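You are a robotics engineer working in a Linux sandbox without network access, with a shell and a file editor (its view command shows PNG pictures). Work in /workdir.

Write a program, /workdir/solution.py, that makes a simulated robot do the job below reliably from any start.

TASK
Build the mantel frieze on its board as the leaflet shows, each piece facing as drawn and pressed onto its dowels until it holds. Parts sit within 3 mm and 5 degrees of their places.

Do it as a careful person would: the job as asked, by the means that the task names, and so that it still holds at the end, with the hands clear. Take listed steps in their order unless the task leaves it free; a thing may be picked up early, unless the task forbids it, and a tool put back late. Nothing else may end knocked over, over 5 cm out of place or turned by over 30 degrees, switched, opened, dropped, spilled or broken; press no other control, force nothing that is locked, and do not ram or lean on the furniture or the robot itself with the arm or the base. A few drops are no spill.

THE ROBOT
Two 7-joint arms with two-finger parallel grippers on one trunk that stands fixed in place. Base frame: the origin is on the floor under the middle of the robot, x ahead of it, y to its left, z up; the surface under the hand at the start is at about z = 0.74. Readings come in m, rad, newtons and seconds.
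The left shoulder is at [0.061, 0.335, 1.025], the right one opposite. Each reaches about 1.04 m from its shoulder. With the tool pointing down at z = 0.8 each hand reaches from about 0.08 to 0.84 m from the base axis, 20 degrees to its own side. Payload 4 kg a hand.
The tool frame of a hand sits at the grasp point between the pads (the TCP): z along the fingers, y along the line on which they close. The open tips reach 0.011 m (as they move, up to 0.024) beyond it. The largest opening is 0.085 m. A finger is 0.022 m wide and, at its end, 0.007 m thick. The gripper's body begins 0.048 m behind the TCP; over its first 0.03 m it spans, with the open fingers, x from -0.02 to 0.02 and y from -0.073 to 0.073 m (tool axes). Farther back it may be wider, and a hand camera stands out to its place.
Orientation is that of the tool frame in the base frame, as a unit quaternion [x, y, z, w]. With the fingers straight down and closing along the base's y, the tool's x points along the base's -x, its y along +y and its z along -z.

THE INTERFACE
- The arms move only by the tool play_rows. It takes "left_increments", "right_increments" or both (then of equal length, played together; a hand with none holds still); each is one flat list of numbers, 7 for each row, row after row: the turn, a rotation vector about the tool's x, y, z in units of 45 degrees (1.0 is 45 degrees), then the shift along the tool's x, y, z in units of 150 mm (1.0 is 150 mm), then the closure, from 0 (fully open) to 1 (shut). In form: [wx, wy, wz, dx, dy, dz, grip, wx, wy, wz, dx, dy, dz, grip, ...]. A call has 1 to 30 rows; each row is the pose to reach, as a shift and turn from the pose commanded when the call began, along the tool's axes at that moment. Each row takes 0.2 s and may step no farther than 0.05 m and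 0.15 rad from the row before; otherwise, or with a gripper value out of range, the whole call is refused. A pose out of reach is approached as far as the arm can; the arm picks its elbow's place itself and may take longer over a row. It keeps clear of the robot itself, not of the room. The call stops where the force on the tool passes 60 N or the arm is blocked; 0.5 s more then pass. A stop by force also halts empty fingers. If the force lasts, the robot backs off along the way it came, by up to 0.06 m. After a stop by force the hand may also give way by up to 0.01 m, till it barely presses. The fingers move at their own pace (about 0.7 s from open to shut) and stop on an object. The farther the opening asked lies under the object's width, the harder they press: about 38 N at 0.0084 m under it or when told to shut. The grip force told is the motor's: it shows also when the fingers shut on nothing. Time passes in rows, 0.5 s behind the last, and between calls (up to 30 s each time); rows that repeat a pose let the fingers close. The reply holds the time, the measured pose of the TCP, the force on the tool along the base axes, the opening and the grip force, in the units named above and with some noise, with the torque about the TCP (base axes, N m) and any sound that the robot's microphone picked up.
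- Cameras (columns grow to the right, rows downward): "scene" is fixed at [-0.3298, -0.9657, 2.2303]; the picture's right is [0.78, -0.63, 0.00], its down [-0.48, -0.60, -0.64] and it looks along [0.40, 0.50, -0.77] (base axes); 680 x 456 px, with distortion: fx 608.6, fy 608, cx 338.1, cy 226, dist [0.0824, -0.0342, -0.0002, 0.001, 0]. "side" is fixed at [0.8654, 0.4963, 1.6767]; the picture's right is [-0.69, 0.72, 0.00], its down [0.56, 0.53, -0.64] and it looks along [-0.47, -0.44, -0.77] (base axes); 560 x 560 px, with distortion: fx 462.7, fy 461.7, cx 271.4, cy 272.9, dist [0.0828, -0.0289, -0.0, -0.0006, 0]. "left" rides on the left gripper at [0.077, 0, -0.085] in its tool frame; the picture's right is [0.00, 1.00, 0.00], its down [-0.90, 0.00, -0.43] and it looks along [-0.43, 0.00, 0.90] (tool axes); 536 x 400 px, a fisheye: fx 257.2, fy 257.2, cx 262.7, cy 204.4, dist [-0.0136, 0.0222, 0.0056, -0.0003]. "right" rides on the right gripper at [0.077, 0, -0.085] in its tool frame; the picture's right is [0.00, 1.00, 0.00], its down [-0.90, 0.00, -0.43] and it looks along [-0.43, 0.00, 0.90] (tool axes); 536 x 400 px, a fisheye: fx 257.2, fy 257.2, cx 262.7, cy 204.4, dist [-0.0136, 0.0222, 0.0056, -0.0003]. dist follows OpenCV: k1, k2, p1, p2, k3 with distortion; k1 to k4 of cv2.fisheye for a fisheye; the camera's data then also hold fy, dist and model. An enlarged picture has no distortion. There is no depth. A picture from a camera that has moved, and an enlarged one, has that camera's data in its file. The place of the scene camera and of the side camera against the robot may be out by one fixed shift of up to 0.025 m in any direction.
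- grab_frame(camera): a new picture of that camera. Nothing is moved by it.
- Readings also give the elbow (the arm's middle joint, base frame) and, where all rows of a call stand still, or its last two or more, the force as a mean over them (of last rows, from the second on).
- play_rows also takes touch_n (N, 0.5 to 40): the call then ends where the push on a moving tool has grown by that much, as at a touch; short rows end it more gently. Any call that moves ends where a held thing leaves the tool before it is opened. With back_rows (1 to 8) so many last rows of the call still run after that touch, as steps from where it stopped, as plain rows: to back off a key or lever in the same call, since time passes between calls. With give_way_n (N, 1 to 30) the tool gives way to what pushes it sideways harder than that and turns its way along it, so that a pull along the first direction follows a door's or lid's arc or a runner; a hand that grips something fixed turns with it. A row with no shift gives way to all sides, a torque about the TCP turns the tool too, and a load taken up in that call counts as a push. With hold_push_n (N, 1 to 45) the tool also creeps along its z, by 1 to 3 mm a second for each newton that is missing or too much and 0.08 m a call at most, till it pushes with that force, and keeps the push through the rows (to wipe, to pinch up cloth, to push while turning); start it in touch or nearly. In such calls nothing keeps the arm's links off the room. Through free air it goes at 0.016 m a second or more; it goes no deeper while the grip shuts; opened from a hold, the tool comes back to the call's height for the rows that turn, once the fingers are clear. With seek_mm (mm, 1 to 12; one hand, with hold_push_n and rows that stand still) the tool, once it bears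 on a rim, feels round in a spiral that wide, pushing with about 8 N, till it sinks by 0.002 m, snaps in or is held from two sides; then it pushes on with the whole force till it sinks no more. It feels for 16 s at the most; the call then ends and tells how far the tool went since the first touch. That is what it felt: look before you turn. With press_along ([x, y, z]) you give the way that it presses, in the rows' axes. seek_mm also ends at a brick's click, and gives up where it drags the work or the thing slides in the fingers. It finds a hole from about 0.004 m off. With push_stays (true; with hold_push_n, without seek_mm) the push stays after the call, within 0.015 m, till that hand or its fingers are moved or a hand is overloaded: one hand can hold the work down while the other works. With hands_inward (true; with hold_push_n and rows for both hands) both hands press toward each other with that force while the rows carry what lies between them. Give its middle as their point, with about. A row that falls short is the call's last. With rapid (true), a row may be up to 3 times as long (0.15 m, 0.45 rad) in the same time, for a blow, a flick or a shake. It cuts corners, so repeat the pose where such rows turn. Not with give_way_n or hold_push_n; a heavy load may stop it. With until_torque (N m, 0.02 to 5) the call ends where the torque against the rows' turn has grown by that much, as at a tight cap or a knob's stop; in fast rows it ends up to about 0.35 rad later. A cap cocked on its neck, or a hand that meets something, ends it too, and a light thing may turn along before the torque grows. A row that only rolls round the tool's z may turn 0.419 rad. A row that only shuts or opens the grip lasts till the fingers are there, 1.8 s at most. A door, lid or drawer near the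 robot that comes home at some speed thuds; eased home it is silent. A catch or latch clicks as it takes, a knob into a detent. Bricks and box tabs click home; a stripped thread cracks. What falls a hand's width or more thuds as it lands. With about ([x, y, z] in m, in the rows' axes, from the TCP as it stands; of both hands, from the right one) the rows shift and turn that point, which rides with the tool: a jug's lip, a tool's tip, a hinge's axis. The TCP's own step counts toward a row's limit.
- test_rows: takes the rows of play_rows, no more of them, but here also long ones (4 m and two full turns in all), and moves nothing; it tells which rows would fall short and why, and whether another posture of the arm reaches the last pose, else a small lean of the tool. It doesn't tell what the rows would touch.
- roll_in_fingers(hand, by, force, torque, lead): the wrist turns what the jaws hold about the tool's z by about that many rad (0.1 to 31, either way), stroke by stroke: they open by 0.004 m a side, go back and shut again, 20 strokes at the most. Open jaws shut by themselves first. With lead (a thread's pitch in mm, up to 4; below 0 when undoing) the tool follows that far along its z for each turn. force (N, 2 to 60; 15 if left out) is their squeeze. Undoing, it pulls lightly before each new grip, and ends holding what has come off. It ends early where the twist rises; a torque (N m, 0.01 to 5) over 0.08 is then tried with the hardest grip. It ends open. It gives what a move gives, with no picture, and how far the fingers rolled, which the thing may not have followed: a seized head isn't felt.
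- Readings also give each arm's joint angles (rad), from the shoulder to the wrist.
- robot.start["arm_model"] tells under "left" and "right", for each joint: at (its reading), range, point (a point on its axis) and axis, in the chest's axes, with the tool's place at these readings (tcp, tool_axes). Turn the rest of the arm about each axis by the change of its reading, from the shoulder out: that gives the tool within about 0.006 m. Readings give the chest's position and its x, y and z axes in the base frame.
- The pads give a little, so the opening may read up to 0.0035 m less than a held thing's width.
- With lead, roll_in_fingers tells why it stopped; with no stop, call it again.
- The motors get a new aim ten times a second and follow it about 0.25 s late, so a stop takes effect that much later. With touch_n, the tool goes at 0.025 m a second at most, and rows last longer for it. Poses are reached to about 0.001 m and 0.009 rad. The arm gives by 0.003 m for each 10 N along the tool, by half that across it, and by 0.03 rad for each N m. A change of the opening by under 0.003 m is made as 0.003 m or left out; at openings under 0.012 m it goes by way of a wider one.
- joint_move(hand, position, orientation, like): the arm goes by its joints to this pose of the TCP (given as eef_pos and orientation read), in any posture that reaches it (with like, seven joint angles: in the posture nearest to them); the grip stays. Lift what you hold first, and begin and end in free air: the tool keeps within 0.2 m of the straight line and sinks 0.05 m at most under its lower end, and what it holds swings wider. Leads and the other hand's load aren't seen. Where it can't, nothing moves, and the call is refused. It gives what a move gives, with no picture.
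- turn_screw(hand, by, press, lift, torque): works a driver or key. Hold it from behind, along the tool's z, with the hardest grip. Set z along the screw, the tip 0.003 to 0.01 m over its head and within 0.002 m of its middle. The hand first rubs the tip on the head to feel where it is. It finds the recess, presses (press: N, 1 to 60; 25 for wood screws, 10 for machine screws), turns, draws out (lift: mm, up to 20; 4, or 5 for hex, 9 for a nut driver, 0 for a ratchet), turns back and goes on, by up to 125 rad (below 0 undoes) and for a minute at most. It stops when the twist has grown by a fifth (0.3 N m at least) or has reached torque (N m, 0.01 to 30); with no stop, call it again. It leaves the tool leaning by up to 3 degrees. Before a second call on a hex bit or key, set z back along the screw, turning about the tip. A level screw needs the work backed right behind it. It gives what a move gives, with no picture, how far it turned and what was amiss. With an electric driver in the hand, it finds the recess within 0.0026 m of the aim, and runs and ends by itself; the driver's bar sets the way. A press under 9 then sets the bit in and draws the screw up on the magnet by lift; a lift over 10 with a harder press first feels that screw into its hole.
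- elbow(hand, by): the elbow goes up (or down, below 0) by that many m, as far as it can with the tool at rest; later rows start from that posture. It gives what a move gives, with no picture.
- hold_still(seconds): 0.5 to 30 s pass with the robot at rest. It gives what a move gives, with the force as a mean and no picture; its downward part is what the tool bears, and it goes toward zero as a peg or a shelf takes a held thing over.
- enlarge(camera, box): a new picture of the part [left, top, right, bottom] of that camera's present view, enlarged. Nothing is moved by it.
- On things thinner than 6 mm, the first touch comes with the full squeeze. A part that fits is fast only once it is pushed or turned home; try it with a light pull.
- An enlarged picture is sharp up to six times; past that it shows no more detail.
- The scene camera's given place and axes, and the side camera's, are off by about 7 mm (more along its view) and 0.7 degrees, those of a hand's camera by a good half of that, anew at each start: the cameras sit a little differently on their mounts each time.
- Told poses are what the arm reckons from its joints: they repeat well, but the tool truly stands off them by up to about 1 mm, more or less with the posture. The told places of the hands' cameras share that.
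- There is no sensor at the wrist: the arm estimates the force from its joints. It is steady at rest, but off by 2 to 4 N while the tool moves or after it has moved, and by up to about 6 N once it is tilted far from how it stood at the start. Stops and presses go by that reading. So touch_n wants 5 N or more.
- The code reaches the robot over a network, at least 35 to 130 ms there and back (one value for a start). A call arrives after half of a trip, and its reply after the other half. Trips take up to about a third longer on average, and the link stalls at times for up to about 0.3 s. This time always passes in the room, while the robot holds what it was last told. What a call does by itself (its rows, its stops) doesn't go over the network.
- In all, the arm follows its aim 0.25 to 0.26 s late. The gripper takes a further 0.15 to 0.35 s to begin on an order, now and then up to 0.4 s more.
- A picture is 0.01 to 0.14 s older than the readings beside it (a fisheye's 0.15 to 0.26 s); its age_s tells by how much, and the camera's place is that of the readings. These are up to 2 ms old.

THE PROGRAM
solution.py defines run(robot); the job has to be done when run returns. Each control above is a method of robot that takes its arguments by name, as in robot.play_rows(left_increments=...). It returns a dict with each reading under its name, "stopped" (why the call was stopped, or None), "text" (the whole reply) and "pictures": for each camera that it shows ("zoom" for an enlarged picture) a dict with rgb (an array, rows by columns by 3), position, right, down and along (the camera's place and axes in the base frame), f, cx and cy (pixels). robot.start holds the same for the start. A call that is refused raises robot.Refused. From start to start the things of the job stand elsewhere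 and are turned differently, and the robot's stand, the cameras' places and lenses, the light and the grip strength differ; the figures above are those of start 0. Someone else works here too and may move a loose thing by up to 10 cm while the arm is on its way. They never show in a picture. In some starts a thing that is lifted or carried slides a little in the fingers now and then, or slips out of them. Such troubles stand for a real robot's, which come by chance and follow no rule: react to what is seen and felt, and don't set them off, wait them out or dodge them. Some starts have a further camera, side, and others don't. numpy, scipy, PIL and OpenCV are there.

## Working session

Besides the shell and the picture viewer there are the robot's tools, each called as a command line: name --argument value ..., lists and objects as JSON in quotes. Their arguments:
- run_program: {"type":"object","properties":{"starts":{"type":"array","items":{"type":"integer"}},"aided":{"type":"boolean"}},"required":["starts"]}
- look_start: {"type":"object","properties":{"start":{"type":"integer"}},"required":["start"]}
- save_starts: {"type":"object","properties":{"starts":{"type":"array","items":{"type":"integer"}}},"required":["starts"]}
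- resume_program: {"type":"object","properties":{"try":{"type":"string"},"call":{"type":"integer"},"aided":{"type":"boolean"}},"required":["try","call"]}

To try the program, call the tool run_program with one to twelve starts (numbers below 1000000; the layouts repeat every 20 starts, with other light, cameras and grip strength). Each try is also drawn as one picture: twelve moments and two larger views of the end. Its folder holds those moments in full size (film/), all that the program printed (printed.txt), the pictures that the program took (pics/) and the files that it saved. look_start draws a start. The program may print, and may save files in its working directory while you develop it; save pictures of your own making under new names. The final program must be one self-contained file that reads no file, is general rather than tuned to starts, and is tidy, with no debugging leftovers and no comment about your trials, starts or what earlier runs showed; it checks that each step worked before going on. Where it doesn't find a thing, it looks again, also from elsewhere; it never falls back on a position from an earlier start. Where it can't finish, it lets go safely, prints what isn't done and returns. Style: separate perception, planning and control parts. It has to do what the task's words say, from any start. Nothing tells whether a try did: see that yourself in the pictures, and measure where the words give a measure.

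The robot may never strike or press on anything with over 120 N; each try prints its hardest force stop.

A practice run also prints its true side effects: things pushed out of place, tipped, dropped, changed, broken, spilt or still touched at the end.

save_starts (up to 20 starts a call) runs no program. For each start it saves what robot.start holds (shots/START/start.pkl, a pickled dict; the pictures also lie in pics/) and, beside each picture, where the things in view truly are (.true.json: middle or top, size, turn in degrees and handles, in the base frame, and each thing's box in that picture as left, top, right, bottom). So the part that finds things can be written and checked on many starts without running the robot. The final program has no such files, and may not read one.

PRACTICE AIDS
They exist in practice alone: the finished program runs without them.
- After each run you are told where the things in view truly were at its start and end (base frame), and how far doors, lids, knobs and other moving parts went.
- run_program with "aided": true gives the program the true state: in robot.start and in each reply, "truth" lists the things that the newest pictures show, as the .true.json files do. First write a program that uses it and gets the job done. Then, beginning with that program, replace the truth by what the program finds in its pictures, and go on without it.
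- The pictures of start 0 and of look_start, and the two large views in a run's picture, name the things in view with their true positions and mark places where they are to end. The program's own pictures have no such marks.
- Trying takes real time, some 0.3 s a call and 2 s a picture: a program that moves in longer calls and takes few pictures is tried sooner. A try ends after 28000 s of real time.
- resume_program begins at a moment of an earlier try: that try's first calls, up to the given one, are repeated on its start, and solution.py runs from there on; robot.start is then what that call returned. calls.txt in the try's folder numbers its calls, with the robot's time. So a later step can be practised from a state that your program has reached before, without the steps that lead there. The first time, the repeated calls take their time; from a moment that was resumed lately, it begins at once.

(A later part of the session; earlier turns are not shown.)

```bash
cd /workdir; cat src/30_fit.py src/32_board.py src/34_calibrate.py src/36_survey.py
```

```text
# ======================================================================================
# Perception, part 1: pictures, and fitting a shape's edges to them
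# ======================================================================================

def told_camera_pose(picture):
    axes = np.column_stack([picture["right"], picture["down"], picture["along"]])
    return pose(Rotation.from_matrix(axes).as_matrix(), picture["position"])


class View:
    """An enlarged (pinhole) picture, with the camera's pose and the solids that may block it."""

    def __init__(self, picture, camera=None, blockers=()):
        self.rgb = picture["rgb"]
        self.f = float(picture["f"])
        self.centre = np.array([picture["cx"], picture["cy"]], float)
        self.size = np.array(self.rgb.shape[1::-1])
        self.camera = told_camera_pose(picture) if camera is None else camera
        self.blockers = list(blockers)      # (pose, Convex, margin)
        self.smooth = cv2.GaussianBlur(self.rgb.astype(np.float32), (0, 0), 0.8)
        self.warmth = np.log((self.smooth[..., 0] + 8) / (self.smooth[..., 2] + 8))

    @property
    def eye(self):
        return self.camera[:3, 3]

    def project(self, points):
        local = apply(inverse(self.camera), points)
        return self.f * local[..., :2] / np.maximum(local[..., 2:], 1e-4) + self.centre

    def on_level(self, pixels, height):
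        """Where the pixels' rays meet the horizontal plane at that height."""
        flat = (np.asarray(pixels, float) - self.centre) / self.f
        rays = np.concatenate([flat, np.ones_like(flat[..., :1])], -1) @ self.camera[:3, :3].T
        return self.eye + rays * (height - self.eye[2]) / np.minimum(rays[..., 2:], -1e-3)

    def shows(self, points, border=3, blockers=()):
        pixels = self.project(points)
        seen = ((pixels > border) & (pixels < self.size - 1 - border)).all(1)
        for place, solid, margin in itertools.chain(self.blockers, blockers):
            back = inverse(place)
            seen[seen] = ~solid.hides(apply(back, self.eye), apply(back, points[seen]), margin)
        return seen

    def sample(self, pixels, image=None):
        pixels = pixels.astype(np.float32)
        return cv2.remap(self.smooth if image is None else image, pixels[..., 0], pixels[..., 1],
                         cv2.INTER_LINEAR, borderMode=cv2.BORDER_REPLICATE)


class EdgeMatches:
    """For each visible edge point of a shape, the nearest clear edge in one picture."""

    def __init__(self, view, shape, place, reach, blockers=(), limit=700):
        self.view = view
        points, directions = shape.visible_edges(apply(inverse(place), view.eye))
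        seen = np.flatnonzero(view.shows(apply(place, points), reach + 3, blockers))
        self.length = len(seen) * Shape.SPACING
        if len(seen) > limit:
            seen = seen[np.linspace(0, len(seen) - 1, limit).astype(int)]
        self.points = points[seen]
        pixels = view.project(apply(place, self.points))
        along = view.project(apply(place, self.points + directions[seen] * 0.1 * MM)) - pixels
        along = unit(along)
        self.normals = np.c_[-along[:, 1], along[:, 0]]
        self.offsets, self.weights = np.zeros((2, len(seen)))
        if len(seen):
            self._search(pixels, along, reach)
        self.targets = (pixels * self.normals).sum(1) + self.offsets

    def _search(self, pixels, along, reach):
        steps = np.arange(-reach - 2, reach + 3.0)
        lines = pixels[:, None] + steps[:, None] * self.normals[:, None]
        profile = sum(self.view.sample(lines + k * along[:, None]) for k in (-2, 0, 2)) / 3
        slope = np.linalg.norm(profile[:, 2:] - profile[:, :-2], axis=2)
        contrast = slope / (np.linalg.norm(profile[:, 1:-1], axis=2) + 60)
        before, here, after = slope[:, :-2], slope[:, 1:-1], slope[:, 2:]
        strength = np.minimum(contrast[:, 1:-1], 0.2) * ((here >= before) & (here > after))
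        nearness = np.exp(-0.5 * (steps[2:-2] / (0.6 * reach)) ** 2)
        best = (np.sqrt(strength) * nearness * (strength > 0.02)).argmax(1)
        at = np.arange(len(best)), best
        bend = np.minimum(before[at] - 2 * here[at] + after[at], -1e-6)
        self.offsets = steps[2:-2][best] + np.clip(0.5 * (before[at] - after[at]) / bend, -0.5, 0.5)
        self.weights = np.clip((strength[at] - 0.02) / 0.06, 0, 1)

    def linearise(self, place):
        """Pixel errors, and their derivatives by a twist in the shape's own frame."""
        relative = inverse(self.view.camera) @ place
        local = apply(relative, self.points)
        flat = local[:, :2] / local[:, 2:]
        errors = ((self.view.f * flat + self.view.centre) * self.normals).sum(1) - self.targets
        slope = np.c_[self.normals, -(self.normals * flat).sum(1)] * self.view.f / local[:, 2:]
        slope = slope @ relative[:3, :3]
        return errors, np.c_[slope, np.cross(self.points, slope)]


class Fit:
    """Pose fitted to pictures from a first guess.

    match(pose, reach) gives the matches for one round. The spread holds the standard
    deviations of the guess, as a twist in the frame 'about' (its own frame by default)."""

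    PIXEL_NOISE = 1.5

    def __init__(self, match, guess, spread, reaches, about=None):
        self.pose = guess.copy()
        frame = np.eye(4) if about is None else inverse(about) @ guess
        lever = np.cross(frame[:3, 3], frame[:3, :3].T).T
        adjoint = np.block([[frame[:3, :3], lever], [np.zeros((3, 3)), frame[:3, :3]]])
        scaled = adjoint / np.asarray(spread, float)[:, None]
        prior = scaled.T @ scaled
        for reach in reaches:
            self.matches = match(self.pose, reach)
            weights = np.concatenate([m.weights for m in self.matches])
            for scale in (0.6 * reach, 0.35 * reach, 0.25 * reach):
                errors, slopes = map(np.concatenate,
                                     zip(*[m.linearise(self.pose) for m in self.matches]))
                trust = weights / (1 + (errors / scale) ** 2) ** 2 / self.PIXEL_NOISE ** 2
                self.information = slopes.T @ (slopes * trust[:, None])
                pull = slopes.T @ (trust * errors) + prior @ to_twist(inverse(guess) @ self.pose)
                self.pose = self.pose @ from_twist(-np.linalg.solve(self.information + prior, pull))
        self.covariance = np.linalg.inv(self.information + prior)
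        self.agreement = np.minimum(weights, 1) * np.exp(-0.5 * errors ** 2)
        self.support = self.agreement.sum() / max(len(errors), 1)

    @property
    def evidence(self):
        """Length of the edges that were found, less a share of all that should have shown."""
        return (self.support - 0.18) * np.mean([m.length for m in self.matches])


def fit_shape(views, shape, guess, spread, reaches=(14, 8, 5, 3, 3), about=None, blockers=(), limit=700):
    def match(place, reach):
        return [EdgeMatches(view, shape, place, reach, blockers, limit) for view in views]
    return Fit(match, guess, spread, reaches, about)


class DowelMatches:
    """Where the board's dowels show in one picture, found by matching a drawing of each."""

    GRID = 0.3          # mm a pixel, in a patch of the picture laid onto the board's face
    SHADES = np.array([-0.6, 0.39, 0.17, -0.27])    # side, chamfer, top, shade round the foot

    def __init__(self, view, board, reach, blockers=()):
        self.view = view
        eye = apply(inverse(board), view.eye) / MM
        grey = view.rgb.astype(np.float32).mean(2)
        points, targets, weights = [], [], []
        self.count = 0
        for x, y, radius in DOWELS:
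            outline = np.vstack([ring(circle(radius + 1.5, 6) + (x, y), 2, z) for z in (0, DOWEL_HEIGHT)])
            if not view.shows(apply(board, outline), 8, blockers).all():
                continue
            self.count += 1
            offset, score = self._locate(grey, board, np.array([x, y]), radius, eye, reach)
            if score > 0.55:
                foot = np.array([x, y, 0]) * MM
                points.append(foot)
                targets.append(view.project(apply(board, foot + np.r_[offset, 0] * MM)))
                weights.append(min(1.0, (score - 0.5) / 0.3))
        self.points = np.repeat(np.reshape(points, (-1, 3)), 2, 0)
        self.normals = np.tile(np.eye(2), (len(points), 1))
        self.targets = np.ravel(targets)
        self.weights = np.repeat(weights, 2) * 30.0     # a dowel is worth many edge points

    linearise = EdgeMatches.linearise

    @staticmethod
    def _layers(grid, eye, radius):
        """Cover of a dowel's side, chamfer and top, and its shade, as seen against the board."""
        def discs(levels, radii):
            growth = eye[2] / (eye[2] - np.asarray(levels))
            middles = -eye[:2] * (growth[:, None] - 1)
            gaps = np.hypot(grid[..., :1] - middles[:, 0], grid[..., 1:] - middles[:, 1])
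            return (gaps - radii * growth).min(-1)

        shoulder, tip = DOWEL_HEIGHT - 0.63 * radius, 0.52 * radius
        chamfer = discs(np.linspace(shoulder, DOWEL_HEIGHT, 4), np.linspace(radius, tip, 4))
        whole = np.minimum(discs(np.linspace(0, shoulder, 6), radius), chamfer)
        covers = [0.5 - 0.5 * np.tanh(gap / 0.45) for gap in (whole, chamfer, discs([DOWEL_HEIGHT], tip))]
        shade = np.exp(-np.maximum(discs([0], radius), 0) / 1.5) * (1 - covers[0])
        return np.stack(covers + [shade], -1)

    def _locate(self, grey, board, place, radius, eye, reach):
        eye = eye - np.r_[place, 0]
        tip = -eye[:2] * DOWEL_HEIGHT / (eye[2] - DOWEL_HEIGHT)
        half = np.ceil((np.abs(tip) / 2 + radius + 1.5) / self.GRID).astype(int)
        extra = int(reach / self.GRID) + 1

        def grid(border):
            axes = [np.arange(-n - border, n + border + 1) * self.GRID for n in half]
            return np.stack(np.meshgrid(*axes), -1) + tip / 2

        def patch(points):
            flat = np.concatenate([points + place, np.zeros_like(points[..., :1])], -1) * MM
            return self.view.sample(self.view.project(apply(board, flat)), grey)

        inner = grid(0)
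        layers = self._layers(inner, eye, radius)
        drawing = (layers @ self.SHADES).astype(np.float32)
        scores = cv2.matchTemplate(patch(grid(extra)), drawing, cv2.TM_CCOEFF_NORMED)
        offset = (np.array(cv2.minMaxLoc(scores)[3]) - extra) * self.GRID
        basis = np.c_[layers.reshape(-1, 4), np.ones(drawing.size), inner.reshape(-1, 2)]
        for _ in range(3):
            seen = patch(inner + offset).ravel()
            shades = np.linalg.lstsq(basis, seen, rcond=None)[0]
            slopes = np.stack(np.gradient(layers @ shades[:4], self.GRID)[::-1], -1).reshape(-1, 2)
            step = np.linalg.lstsq(np.c_[basis, slopes], seen, rcond=None)[0][-2:]
            offset = offset - np.clip(step, -0.4, 0.4)
        flat = seen - basis[:, 4:] @ shades[4:]
        return offset, np.corrcoef(flat, drawing.ravel())[0, 1]


def fit_board(view, guess, spread, reaches, blockers=()):
    def match(place, reach):
        found = [DowelMatches(view, place, 0.4 * reach, blockers)]
        if reach < 10:
            found.append(EdgeMatches(view, BOARD_OUTLINE, place, reach, blockers))
        return found
    return Fit(match, guess, spread, reaches)


def solve_mount(views, fits, mount, board):
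    """The camera's true pose on the hand, and the board's, from the board as fitted in each view."""
    arm_scatter = np.diag(np.repeat([0.25 * MM, 0.001], 3) ** 2)
    sightings = [(view.tool, inverse(view.camera) @ fit.pose,
                  np.linalg.cholesky(np.linalg.inv(fit.covariance + arm_scatter)).T)
                 for view, fit in zip(views, fits)]

    def misses(change):
        camera, place = mount @ from_twist(change[:6]), board @ from_twist(change[6:])
        return np.concatenate([weight @ to_twist(inverse(place) @ tool @ camera @ seen)
                               for tool, seen, weight in sightings]
                              + [change[:3] / (6 * MM), change[3:6] / 0.02, rotation_vector(place)[:2] / 0.002])

    change = least_squares(misses, np.zeros(12), x_scale=MM, loss="soft_l1", f_scale=2).x
    return mount @ from_twist(change[:6]), board @ from_twist(change[6:]), np.sqrt(np.mean(misses(change) ** 2))


# ======================================================================================
# Perception, part 3: the table, the board and the leaflet's stand, from high up
# ======================================================================================

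class Grid:
    """Square cells on a level plane; rows run along y and columns along x."""

    def __init__(self, low, high, cell, height):
        self.low, self.cell, self.height = np.asarray(low, float), cell, height
        x, y = np.meshgrid(*[np.arange(a, b, cell) for a, b in zip(low, high)])
        self.points = np.stack([x, y, np.full_like(x, height)], -1)
        self.shape = x.shape

    def position(self, cells):
        return self.low + self.cell * np.asarray(cells)

    def seen(self, view, blockers=()):
        return view.shows(self.points.reshape(-1, 3), 2, blockers).reshape(self.shape)

    def lay(self, view, image):
        return view.sample(view.project(self.points), image)


def fill(mask, cells):
    """Mark the convex hull of these (column, row) points."""
    cv2.fillConvexPoly(mask, cv2.convexHull(np.round(cells * 16).astype(np.int32)), 1, shift=4)
    return mask


def grown(mask, cells):
    size = 2 * abs(cells) + 1
    change = cv2.dilate if cells > 0 else cv2.erode
    return change(mask.astype(np.uint8), cv2.getStructuringElement(cv2.MORPH_ELLIPSE, (size, size))) > 0


def largest_patch(mask):
    count, labels, stats, _ = cv2.connectedComponentsWithStats(mask.astype(np.uint8), connectivity=4)
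    return labels == 1 + stats[1:, cv2.CC_STAT_AREA].argmax() if count > 1 else mask


def table_warmth(views):
    """Ratio of red to blue on the table, which is the bluest large thing in these pictures."""
    values = np.concatenate([view.warmth[::4, ::4].ravel() for view in views])
    return np.median(values[np.abs(values - np.percentile(values, 8)) < 0.1])


class Overview:
    """High pictures of the table, laid into one map.  Their warmth is zero on the table."""

    CELL = 4 * MM
    EXTENT = (0.1, -0.9), (1.15, 0.9)

    def __init__(self, views, height):
        self.views, self.height = views, height
        self.grid = Grid(*self.EXTENT, self.CELL, height)
        bare = sum(self.grid.seen(view) & (self.grid.lay(view, view.warmth) < 0.11) for view in views)
        self.bare = grown(grown(bare > 0, -1), 1)

    @staticmethod
    def _pale(view, grid):
        green = view.smooth[..., 1]
        return ((grid.lay(view, green) > 1.3 * np.median(green[view.warmth < 0.11]))
                & (grid.lay(view, view.warmth) > 0.25))

    def table_outline(self):
        table = self.bare & largest_patch(grown(self.bare, 6))
        corners = cv2.approxPolyDP(cv2.convexHull(cv2.findNonZero(table.astype(np.uint8))), 2, True)
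        return self.grid.position(corners[:, 0])

    def _oblong(self, field, inner, outer, yaws):
        """Level pose at which a box covers the field's +1 and the rest of an outer box its -1."""
        half, best = 66, (0.5, None)
        field = np.pad(field.astype(np.float32), half)
        for yaw in yaws * DEG:
            inside, around = (fill(np.zeros((2 * half + 1,) * 2, np.uint8),
                                   apply(turn(EZ, yaw), box_corners(*box))[:, :2] / self.CELL + half)
                              for box in (inner, outer))
            rim = around > inside
            pattern = (inside / inside.sum() - rim / rim.sum()).astype(np.float32) / 2
            _, score, _, at = cv2.minMaxLoc(cv2.matchTemplate(field, pattern, cv2.TM_CCORR))
            if score > best[0]:
                best = score, shift(*self.grid.position(at), self.height) @ turn(EZ, yaw)
        return best[1]

    def board(self):
        """The pale oblong of the board's size, give or take half a turn; None if there is none."""
        top = Grid(*self.EXTENT, self.CELL, self.height + BOARD_THICKNESS * MM)
        seen = np.array([top.seen(view) for view in self.views])
        pale = np.array([self._pale(view, top) for view in self.views])
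        field = ((2 * pale - 1) * seen).sum(0) / np.maximum(seen.sum(0), 1)
        guess = self._oblong(field, BOARD_BOX, FRAME_BOX, np.arange(-90, 90, 2))
        if guess is None:
            return None
        return fit_shape(self.views, BOARD_OUTLINE, shift(z=BOARD_THICKNESS * MM) @ guess,
                         [0.01, 0.01, 0.005, 0.003, 0.003, 0.04], (8, 5, 3)).pose

    def stand(self, board):
        """A box that leans back from the leaflet's bottom edge, as [(frame, [box])]."""
        behind = self.grid.points[..., 0] > board[0, 3] + BOARD_HALF[0] * MM
        field = np.where(self.bare | ~behind, -1, sum(self.grid.seen(view) for view in self.views) > 0)
        half = LEAFLET_WIDTH / 2
        edge = self._oblong(field, ((0, -half, 0), (0.06, half, 0)),
                            ((-0.012, -half - 0.012, 0), (0.06, half + 0.012, 0)), np.arange(-30, 31))
        box = np.array([(-0.008, -half - 0.012, 0), (0.30, half + 0.012, 0.33)])
        return [] if edge is None else [(edge @ turn(EY, 28 * DEG), [box])]
```

```bash
cd /workdir; cat src/38_pieces.py src/39_fallen.py src/39z_track.py
```

```text
# ======================================================================================
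# Perception, part 4: loose pieces
# ======================================================================================

class WoodMap:
    """Where pictures show wood on the table: +1 in all of them, -1 not in one of them, 0 unseen."""

    CELL = 1.5 * MM

    def __init__(self, views, scene, low, high):
        self.views, self.scene = views, scene
        self.grid = Grid(low, high, self.CELL, scene.table_height + 3 * MM)
        on_table = scene.inside_table(self.grid.points) > 0.008
        blockers = scene.fixed_blockers()
        self.framed = np.any([self.grid.seen(view) for view in views], 0)
        self.seen = np.array([self.grid.seen(view, blockers) & on_table for view in views])
        wood = np.array([self.grid.lay(view, view.warmth) > 0.36 for view in views])
        self.field = np.where((self.seen & ~wood).any(0), -1, self.seen.any(0)).astype(np.float32)
        self.field[(self.field > 0) & ~grown(grown(self.field > 0, -1), 1)] = 0

    def views_of(self, point):
        column, row = np.clip(np.round((point[:2] - self.grid.low) / self.CELL).astype(int), 0,
                              np.subtract(self.grid.shape[::-1], 1))
        views = [view for view, seen in zip(self.views, self.seen) if seen[row, column]] or self.views
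        return sorted(views, key=lambda view: np.linalg.norm(view.eye[:2] - point[:2]))

    def outline(self, kind, place, views, origin=None, shape=None):
        """The cells that the piece covers in all of these views."""
        origin = self.grid.low if origin is None else origin
        solids = [kind.hull] if kind is not TOOTHED else kind.shape.solids
        common = np.ones(shape or self.grid.shape, bool)
        for view in views:
            mask = np.zeros(common.shape, np.uint8)
            for solid in solids:
                rays = apply(place, solid.corners) - view.eye
                points = view.eye + rays * (self.grid.height - view.eye[2]) / rays[:, 2:]
                fill(mask, (points[:, :2] - origin) / self.CELL)
            common &= mask > 0
        return common

    def compare(self, piece):
        """How much of the piece's outline is in view, how much of that is wood, and of its rim."""
        inside = self.outline(piece.kind, piece.pose, self.views_of(piece.middle))
        rim = grown(inside, 4) & ~grown(inside, 1)
        whole = piece.kind.cover(piece.pose) / self.CELL ** 2
        seen = (self.field[inside] != 0).sum()
        return (seen / max(inside.sum(), whole), (self.field[inside] > 0).sum() / max(seen, 1),
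                (self.field[rim] > 0).sum() / max(rim.sum(), 1))

    def _cover(self, piece):
        return grown(self.outline(piece.kind, piece.pose, self.views_of(piece.middle)), 2)

    def explain(self, piece):
        self.field[self._cover(piece) & (self.field > 0)] = 0

    def is_convincing(self, piece):
        """A small piece that the pictures cut off might be the end of a strip."""
        if piece is None or piece.score < 0.02:
            return False
        return self.compare(piece)[0] > 0.6 if piece.kind.is_long else (
            self.compare(piece)[0] > 0.3 and self.framed[self._cover(piece)].mean() > 0.95)

    def guesses(self, blob):
        """Kinds and poses whose outlines suit this patch of wood, with their merits."""
        cells = np.argwhere(blob)[:, ::-1]
        middle = cells.mean(0).round().astype(int)
        spread, axes = np.linalg.eigh(np.cov(cells.T))
        length, direction = np.sqrt(12 * spread[1]) * self.CELL, np.arctan2(*axes[::-1, 1])
        centre = np.r_[self.grid.position(middle), self.scene.table_height]
        views = self.views_of(centre)[:3]
        green = self.grid.lay(views[0], views[0].smooth[..., 1])
        around = grown(blob, 10) & (self.field < 0)
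        is_dark = around.any() and np.percentile(green[blob], 70) < 0.95 * np.median(green[around])
        found = []
        for kind in LONG_KINDS if length > 0.16 else SMALL_KINDS:
            half = int((np.linalg.norm(kind.high - kind.low) / 2 + 0.025) / self.CELL)
            slack = np.minimum((cells.max(0) - cells.min(0)) // 2 + 2, 60 if kind.is_long else 30)
            patch = cv2.getRectSubPix(np.pad(self.field, 1), tuple(map(int, 2 * (half + slack) + 1)), tuple(middle + 1.0))
            yaws = (direction - np.pi / 2 + np.add.outer([0, np.pi], np.arange(-3, 4) * 0.6 * DEG).ravel()
                    if kind.is_long else [0.0] if kind is ROSETTE else np.arange(0, 360, 12) * DEG)
            for rest in kind.rests:
                scored = []
                for yaw in yaws:
                    place = shift(*centre) @ turn(EZ, yaw) @ rest
                    inside = self.outline(kind, place, views, centre[:2] - half * self.CELL, (2 * half + 1,) * 2)
                    pattern = (1.6 * inside - 0.6 * grown(inside, 3)).astype(np.float32)
                    _, merit, _, at = cv2.minMaxLoc(cv2.matchTemplate(patch, pattern, cv2.TM_CCORR))
                    scored.append((merit, yaw, shift(*(at - slack) * self.CELL) @ place))
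                while scored:
                    merit, yaw, place = max(scored, key=lambda entry: entry[0])
                    found.append((merit * (1 if kind.is_dark == is_dark else 0.7), kind, place))
                    scored = [entry for entry in scored if abs(wrap(entry[1] - yaw)) > 50 * DEG]
        return sorted(found, key=lambda entry: -entry[0]), views

    def identify(self, blob, blockers):
        """The piece that explains a patch of wood best, or None."""
        guesses, views = self.guesses(blob)
        best = None
        for merit, kind, place in guesses[:16]:
            if merit < 0.6 * guesses[0][0]:
                break
            fit = fit_on_table(views, kind, place, blockers)
            piece = Piece(kind, kind.settled(fit.pose, self.scene.table_height))
            _, wood, rim = self.compare(piece)
            piece.score = fit.evidence * (wood * (1 - rim) * merit / guesses[0][0]) ** 2
            if best is None or piece.score > best.score:
                best = piece
        return best

    def pieces(self):
        """Every piece that the map shows, apart from those already explained."""
        found = []
        while True:
            blob = largest_patch(self.field > 0)
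            if blob.sum() * self.CELL ** 2 < 350 * MM ** 2:
                return found
            piece = self.identify(blob, [b for other in found for b in other.blockers()])
            left = (self.field > 0).sum()
            if self.is_convincing(piece):
                found.append(piece)
                self.explain(piece)
            if left - (self.field > 0).sum() < 30:
                self.field[blob] = 0


def read_profile(piece, end_view, views, height):
    """Tell from its end face which strip this is, how it lies and which way it faces."""
    along = np.arctan2(piece.pose[1, 1], piece.pose[0, 1])
    best = -1
    for kind, yaw in itertools.product(LONG_KINDS, (along - np.pi / 2, along + np.pi / 2)):
        for rest in kind.rests:
            fit = fit_on_table([end_view], kind, shift(*piece.middle[:2], height) @ turn(EZ, yaw) @ rest)
            on_end = np.abs(fit.matches[0].points[:, 1]) > kind.high[1] - 0.1 * MM
            merit = fit.agreement[on_end].sum() / (on_end.sum() + 10) + 0.3 * fit.support
            if merit > best:
                best, found = merit, (kind, kind.settled(fit.pose, height))
    piece.kind = found[0]
    piece.pose = piece.kind.settled(fit_on_table(views, *found).pose, height)


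def fit_on_table(views, kind, guess, blockers=(), error=4 * MM):
    """Fit a piece that rests on the table."""
    middle = apply(guess, kind.middle)
    scale = min(np.linalg.norm(view.eye - middle) / view.f for view in views)
    reach = int(np.clip(1.3 * error / scale, 4, 26))
    spread = [error, error, 0.7 * MM, 0.004, 0.004, error / kind.high[1]]
    reaches = [r for r in (reach, 2 * reach // 3, reach // 3) if r > 3] + [3, 3]
    return fit_shape(views, kind.shape, guess, spread, reaches, shift(*middle), blockers, 500)


# ======================================================================================
# Perception, part 5: a piece that has fallen, and may lie on anything at any angle
# ======================================================================================

FOUND = 0.4         # share of a shape's edges that a picture has to bear out


class EdgeMap:
    """The edges of one picture that the known scene does not explain, laid onto a level plane."""

    CELL = 1.5 * MM
    DIRECTIONS = 8
    CHANCE = 0.2        # what a wrong guess scores

    def __init__(self, view, scene, centre, radius):
        self.view = view
        self.grid, fine = (Grid(centre[:2] - radius, centre[:2] + radius, cell, centre[2])
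                           for cell in (self.CELL, self.CELL / 3))
        colours = fine.lay(view, view.smooth)
        dy, dx = np.gradient(colours, axis=(0, 1))
        contrast = 2 * np.sqrt((dx ** 2 + dy ** 2).sum(2)) / (np.linalg.norm(colours, axis=2) + 60)
        across = 0.5 * np.arctan2(2 * (dx * dy).sum(2), (dx ** 2 - dy ** 2).sum(2))
        wood = grown(fine.lay(view, view.warmth) > 0.36, 2)
        fresh = fine.seen(view, scene.stand_blockers()) & ~grown(fine.lay(view, self._known(view, scene)) > 0.3, 3)
        strength, layers = np.clip((contrast - 0.03) / 0.07, 0, 1) * wood, []
        self.edges = (strength * fresh).astype(np.float32)[::3, ::3]
        for angle in np.arange(self.DIRECTIONS) * np.pi / self.DIRECTIONS:
            layer = np.where(fresh, strength * np.sin(across - angle) ** 8, self.CHANCE).astype(np.float32)
            layer = cv2.GaussianBlur(cv2.dilate(layer, np.ones((4, 4), np.uint8)), (0, 0), 1.5)
            layers.append(layer[::3, ::3] - self.CHANCE)
        self.layers = np.array(layers)

    @staticmethod
    def _known(view, scene):
        """Marks the pixels near the edges of the board, its dowels and the known pieces."""
        mask = np.zeros(view.warmth.shape, np.uint8)
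        bodies = [(piece.kind.shape, piece.pose) for piece in scene.pieces] + [(BOARD_OUTLINE, scene.board)]
        for shape, place in bodies:
            points = apply(place, shape.visible_edges(apply(inverse(place), view.eye))[0])
            column, row = view.project(points[view.shows(points, 1)]).round().astype(int).T
            mask[row, column] = 1
        for x, y, radius in DOWELS:
            points = apply(scene.board, np.vstack([ring(circle(radius, 8) + (x, y), 2, z) for z in (0, DOWEL_HEIGHT)]))
            if view.shows(points, 0, scene.blockers(scene.placed)).any():
                fill(mask, view.project(points))
        return grown(mask, 1).astype(np.float32)

    def _cells(self, points):
        rays = points - self.view.eye
        level = self.view.eye + rays * (self.grid.height - self.view.eye[2]) / rays[..., 2:]
        return (level[..., :2] - self.grid.low) / self.CELL

    def scores(self, shape, place, heights, slack):
        """How well the edges suit the shape, raised by each height and moved by up to slack cells."""
        points, directions = shape.visible_edges(apply(inverse(place), self.view.eye))
        cells = self._cells(apply(place, points))
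        run = self._cells(apply(place, points + directions * MM)) - cells
        layer = np.round(np.arctan2(run[:, 1], run[:, 0]) / np.pi * self.DIRECTIONS).astype(int) % self.DIRECTIONS
        parallax = np.round(self._cells(place[:3, 3] + np.outer(heights, EZ)) - self._cells(place[:3, 3])).astype(int)
        reach = slack + np.abs(parallax).max()
        column, row = np.clip(cells.round().astype(int) - reach, 0, len(self.edges) - 2 * reach - 1).T
        total = sliding_window_view(self.layers, (2 * reach + 1,) * 2, (1, 2))[layer, row, column].sum(0)
        column, row = (parallax + reach - slack).T
        return sliding_window_view(total, (2 * slack + 1,) * 2)[row, column] / np.sqrt(len(points) + 1)


def tumbled_attitudes(kind, outward):
    """Every way that a piece may lie, as (pose, point to go by).  A strip is told by its outer end."""
    steps = np.arange(200)
    z, angles = 1 - (2 * steps + 1) / 200, steps * np.pi * (3 - np.sqrt(5)) % (2 * np.pi)
    downs = np.c_[np.sqrt(1 - z ** 2) * np.cos(angles), np.sqrt(1 - z ** 2) * np.sin(angles), z]
    downs = [*downs[angles < 2 * np.pi / len(kind.symmetries)], -EZ, EZ]
    yaws = np.arange(0, 360, 12) * DEG
    if kind.is_long:
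        downs = [turn(EY, roll * DEG)[:3, 2] for roll in range(0, 360, 10)]
        yaws = np.arctan2(outward[1], outward[0]) + np.add.outer([90, -90], np.arange(-24, 25, 4)).ravel() * DEG
    for down, yaw in itertools.product(downs, yaws):
        attitude = turn(EZ, yaw) @ tipped_onto(down)
        yield attitude, kind.middle + kind.is_long * 0.19 * np.sign(attitude[:3, 1] @ outward) * EY


def is_possible(scene, piece):
    """Whether the piece keeps out of the table, the board and the other pieces."""
    points = np.vstack([piece.outline_points(), piece.middle])
    solids = [(other.pose, solid) for other in scene.near(piece, 0.08) for solid in other.kind.shape.solids]
    solids.append((scene.board, Convex(box_corners(*BOARD_BOX))))
    return (points[:, 2].min() > scene.table_height - 2 * MM
            and all(solid.distance(apply(inverse(place), points)).min() > -2.5 * MM for place, solid in solids))


def fit_freely(scene, views, piece, error, about):
    """Fit a piece that need not lie level; its turns are taken about the given point."""
    scale = min(np.linalg.norm(view.eye - about) / view.f for view in views)
    reach = int(np.clip(1.3 * error / scale, 4, 26))
    return fit_shape(views, piece.kind.shape, piece.pose, [error] * 3 + [error / 0.025] * 3,
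                     [r for r in (reach, reach, 2 * reach // 3, reach // 3) if r > 3] + [3, 3], shift(*about),
                     scene.blockers(scene.near(piece, 0.08)), 400)


def search_window(scene, maps, kind, centre, outward, slack):
    """The best fit of a piece of this kind whose point to go by lies near the centre, or None."""
    heights, shapes, guesses = np.arange(-20, 41, 4) * MM, {}, []
    for attitude, point in tumbled_attitudes(kind, outward):
        shape = shapes.get(point[1]) or shapes.setdefault(point[1], kind.shape.thinned(point, 0.05, 260))
        place = shift(*centre) @ attitude @ shift(*-point)
        total = sum(each.scores(shape, shift(*centre) @ attitude, heights, slack) for each in maps)
        level, row, column = np.unravel_index(total.argmax(), total.shape)
        move = np.array([(column - slack) * EdgeMap.CELL, (row - slack) * EdgeMap.CELL, heights[level]])
        guesses.append((total.max(), shift(*move) @ place, centre + move))
    guesses.sort(key=lambda guess: -guess[0])
    best = None
    for _ in range(25):
        _, place, point = guesses[0]
        guesses = [guess for guess in guesses if turn_between(place, guess[1]) > 20 * DEG] or guesses
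        fit = fit_freely(scene, [each.view for each in maps], Piece(kind, place), 4 * MM, point)
        if is_possible(scene, Piece(kind, fit.pose)) and (best is None or fit.evidence > best.evidence):
            best = fit
    return best


def find_fallen(scene, views, kind, point, outward=EY):
    """A piece of this kind, in any pose near the point (for a strip: its outer end), or None."""
    centre = np.r_[point[:2], scene.table_height + 0.025]
    maps = [EdgeMap(view, scene, centre, 0.24) for view in views]
    places = maps[0].grid.points
    distance = np.linalg.norm(places - centre, axis=2)
    busy = cv2.GaussianBlur(sum(each.edges for each in maps), (0, 0), 10) * (distance < 0.14)
    for _ in range(1 if kind.is_long else 3):
        spot = centre if kind.is_long else places.reshape(-1, 3)[busy.argmax()]
        fit = search_window(scene, maps, kind, spot, outward, 45 if kind.is_long else 20)
        if fit and fit.support > FOUND:
            return Piece(kind, fit.pose, fit.evidence)
        busy[np.linalg.norm(places - spot, axis=2) < 0.04] = 0
    return None


# ======================================================================================
# Perception, part 6: keeping the scene up to date
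# ======================================================================================

def refresh(scene, views, low, high, doubted=()):
    """Drop the loose pieces that are gone from this part of the table, add and return new ones."""
    wood = WoodMap(views, scene, low, high)
    scene.forget(doubted)
    for piece in scene.loose:
        seen, share, _ = wood.compare(piece)
        if seen > 0.25 and share < 0.6:
            scene.forget([piece])
    for piece in scene.loose:
        wood.explain(piece)
    found = wood.pieces()
    scene.pieces += found
    return found


def search(scene, views, kind, point, radius, outward):
    """Look in these views for a piece of this kind that the scene lacks; add and return it."""
    if not kind.is_long:
        found = refresh(scene, views, point[:2] - radius, point[:2] + radius)
        doubtful = [piece for piece in found if piece.kind is not kind or not lies_clear(scene, piece)]
        if len(doubtful) < len(found):
            return None
        scene.forget(doubtful)
    piece = find_fallen(scene, views, kind, point, outward)
    if piece:
        settled = kind.settled(piece.pose, scene.table_height)
        piece.askew = np.abs(apply(settled, kind.hull.corners) - apply(piece.pose, kind.hull.corners)).max() > 2 * MM
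        piece.pose = piece.pose if piece.askew else settled
        scene.pieces.append(piece)
    if not kind.is_long:
        refresh(scene, views, point[:2] - radius, point[:2] + radius)
    return piece


def lies_clear(scene, piece):
    body = Boxes([(np.eye(4), piece.kind.boxes)])
    return body.gaps(piece.pose[None], scene.obstacles(without=piece), 0.01)[0] > 0.008


def track(scene, view, piece):
    """Refine the pose of a loose piece from close by; False if it is no longer there."""
    if piece.askew:
        fit, is_wood = fit_freely(scene, [view], piece, 1.5 * MM, piece.middle), True
    else:
        fit = fit_on_table([view], piece.kind, piece.pose, scene.blockers(scene.near(piece, 0.08)), 3 * MM)
        wood = WoodMap([view], scene, piece.middle[:2] - 0.1, piece.middle[:2] + 0.1)
        is_wood = wood.compare(Piece(piece.kind, fit.pose))[1] > 0.85
    if fit.support < FOUND or not is_wood:
        return False
    piece.pose = fit.pose
    return True


def fit_board_near(scene, view, guess, focus, spread, reaches):
    """Fit the board to one view, by its dowels, its edges and the pieces on it."""
    about = [piece for piece in scene.pieces if view.shows(piece.outline_points(), -40, ()).any()]
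    fixed = [piece for piece in about if piece.slot is not None]

    def match(place, reach):
        for piece in fixed:
            piece.pose = place @ piece.slot
        blockers = scene.blockers(about, 1.0 * MM)
        found = [DowelMatches(view, place, 0.35 * reach, blockers),
                 EdgeMatches(view, BOARD_OUTLINE, place, reach, blockers)]
        for piece in fixed:
            others = scene.blockers([other for other in about if other is not piece])
            found.append(EdgeMatches(view, piece.kind.shape, piece.pose, reach, others, 250))
            found[-1].points = apply(piece.slot, found[-1].points)
        return found

    fit = Fit(match, guess, spread, reaches, shift(*focus))
    scene.set_board(scene.board)
    return fit


def board_in_view(scene, view, guess, focus):
    """The pose of the board, which lies on the table, as this view has it round the focus."""
    spread = [1.2 * MM, 1.2 * MM, 0.4 * MM, 0.0015, 0.0015, 0.003]
    return fit_board_near(scene, view, guess, focus, spread, (7, 4, 3)).pose


def board_rise(scene, view, lying, focus, suspected):
    """How far the board, which is loose in its frame, has been lifted at the focus."""
    spread = [1.2 * MM, 1.2 * MM, 2.5 * MM, 0.015, 0.008, 0.003]
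    fit = max((fit_board_near(scene, view, shift(z=height) @ lying, focus, spread, (9, 5, 3)) for height in (0, suspected)),
              key=lambda fit: fit.agreement.sum())
    return (apply(fit.pose @ inverse(lying), focus) - focus)[2]


def locate_held(scene, views, piece, tool, search):
    """Fit a piece between the fingers; with search, also where it may have slid to."""
    blockers = scene.blockers(scene.near(piece, 0.08))
    slides = [np.eye(4)]
    if search:
        slides += [shift(x * MM, 0, z * MM) for x, z in ((0, 4), (0, 8), (0, 12), (0, -4), (4, 0), (-4, 0),
                                                         (4, 4), (-4, 4), (8, 0), (-8, 0))]
        slides += [shift(z=0.012) @ turn(EY, angle * DEG * (0.15 if piece.kind.is_long else 1)) @ shift(z=-0.012)
                   for angle in (8, -8, 16, -16)]
    spread = [3 * MM, 0.8 * MM, 3 * MM, 0.015, 0.02 if piece.kind.is_long else 0.06, 0.015]
    fits = [fit_shape(views, piece.kind.shape, tool @ slide @ inverse(tool) @ piece.pose, spread,
                      (10, 6, 4, 3), tool, blockers, 500) for slide in slides]
    return max(fits, key=lambda fit: fit.support + 0.03 * (fit is fits[0]))
```

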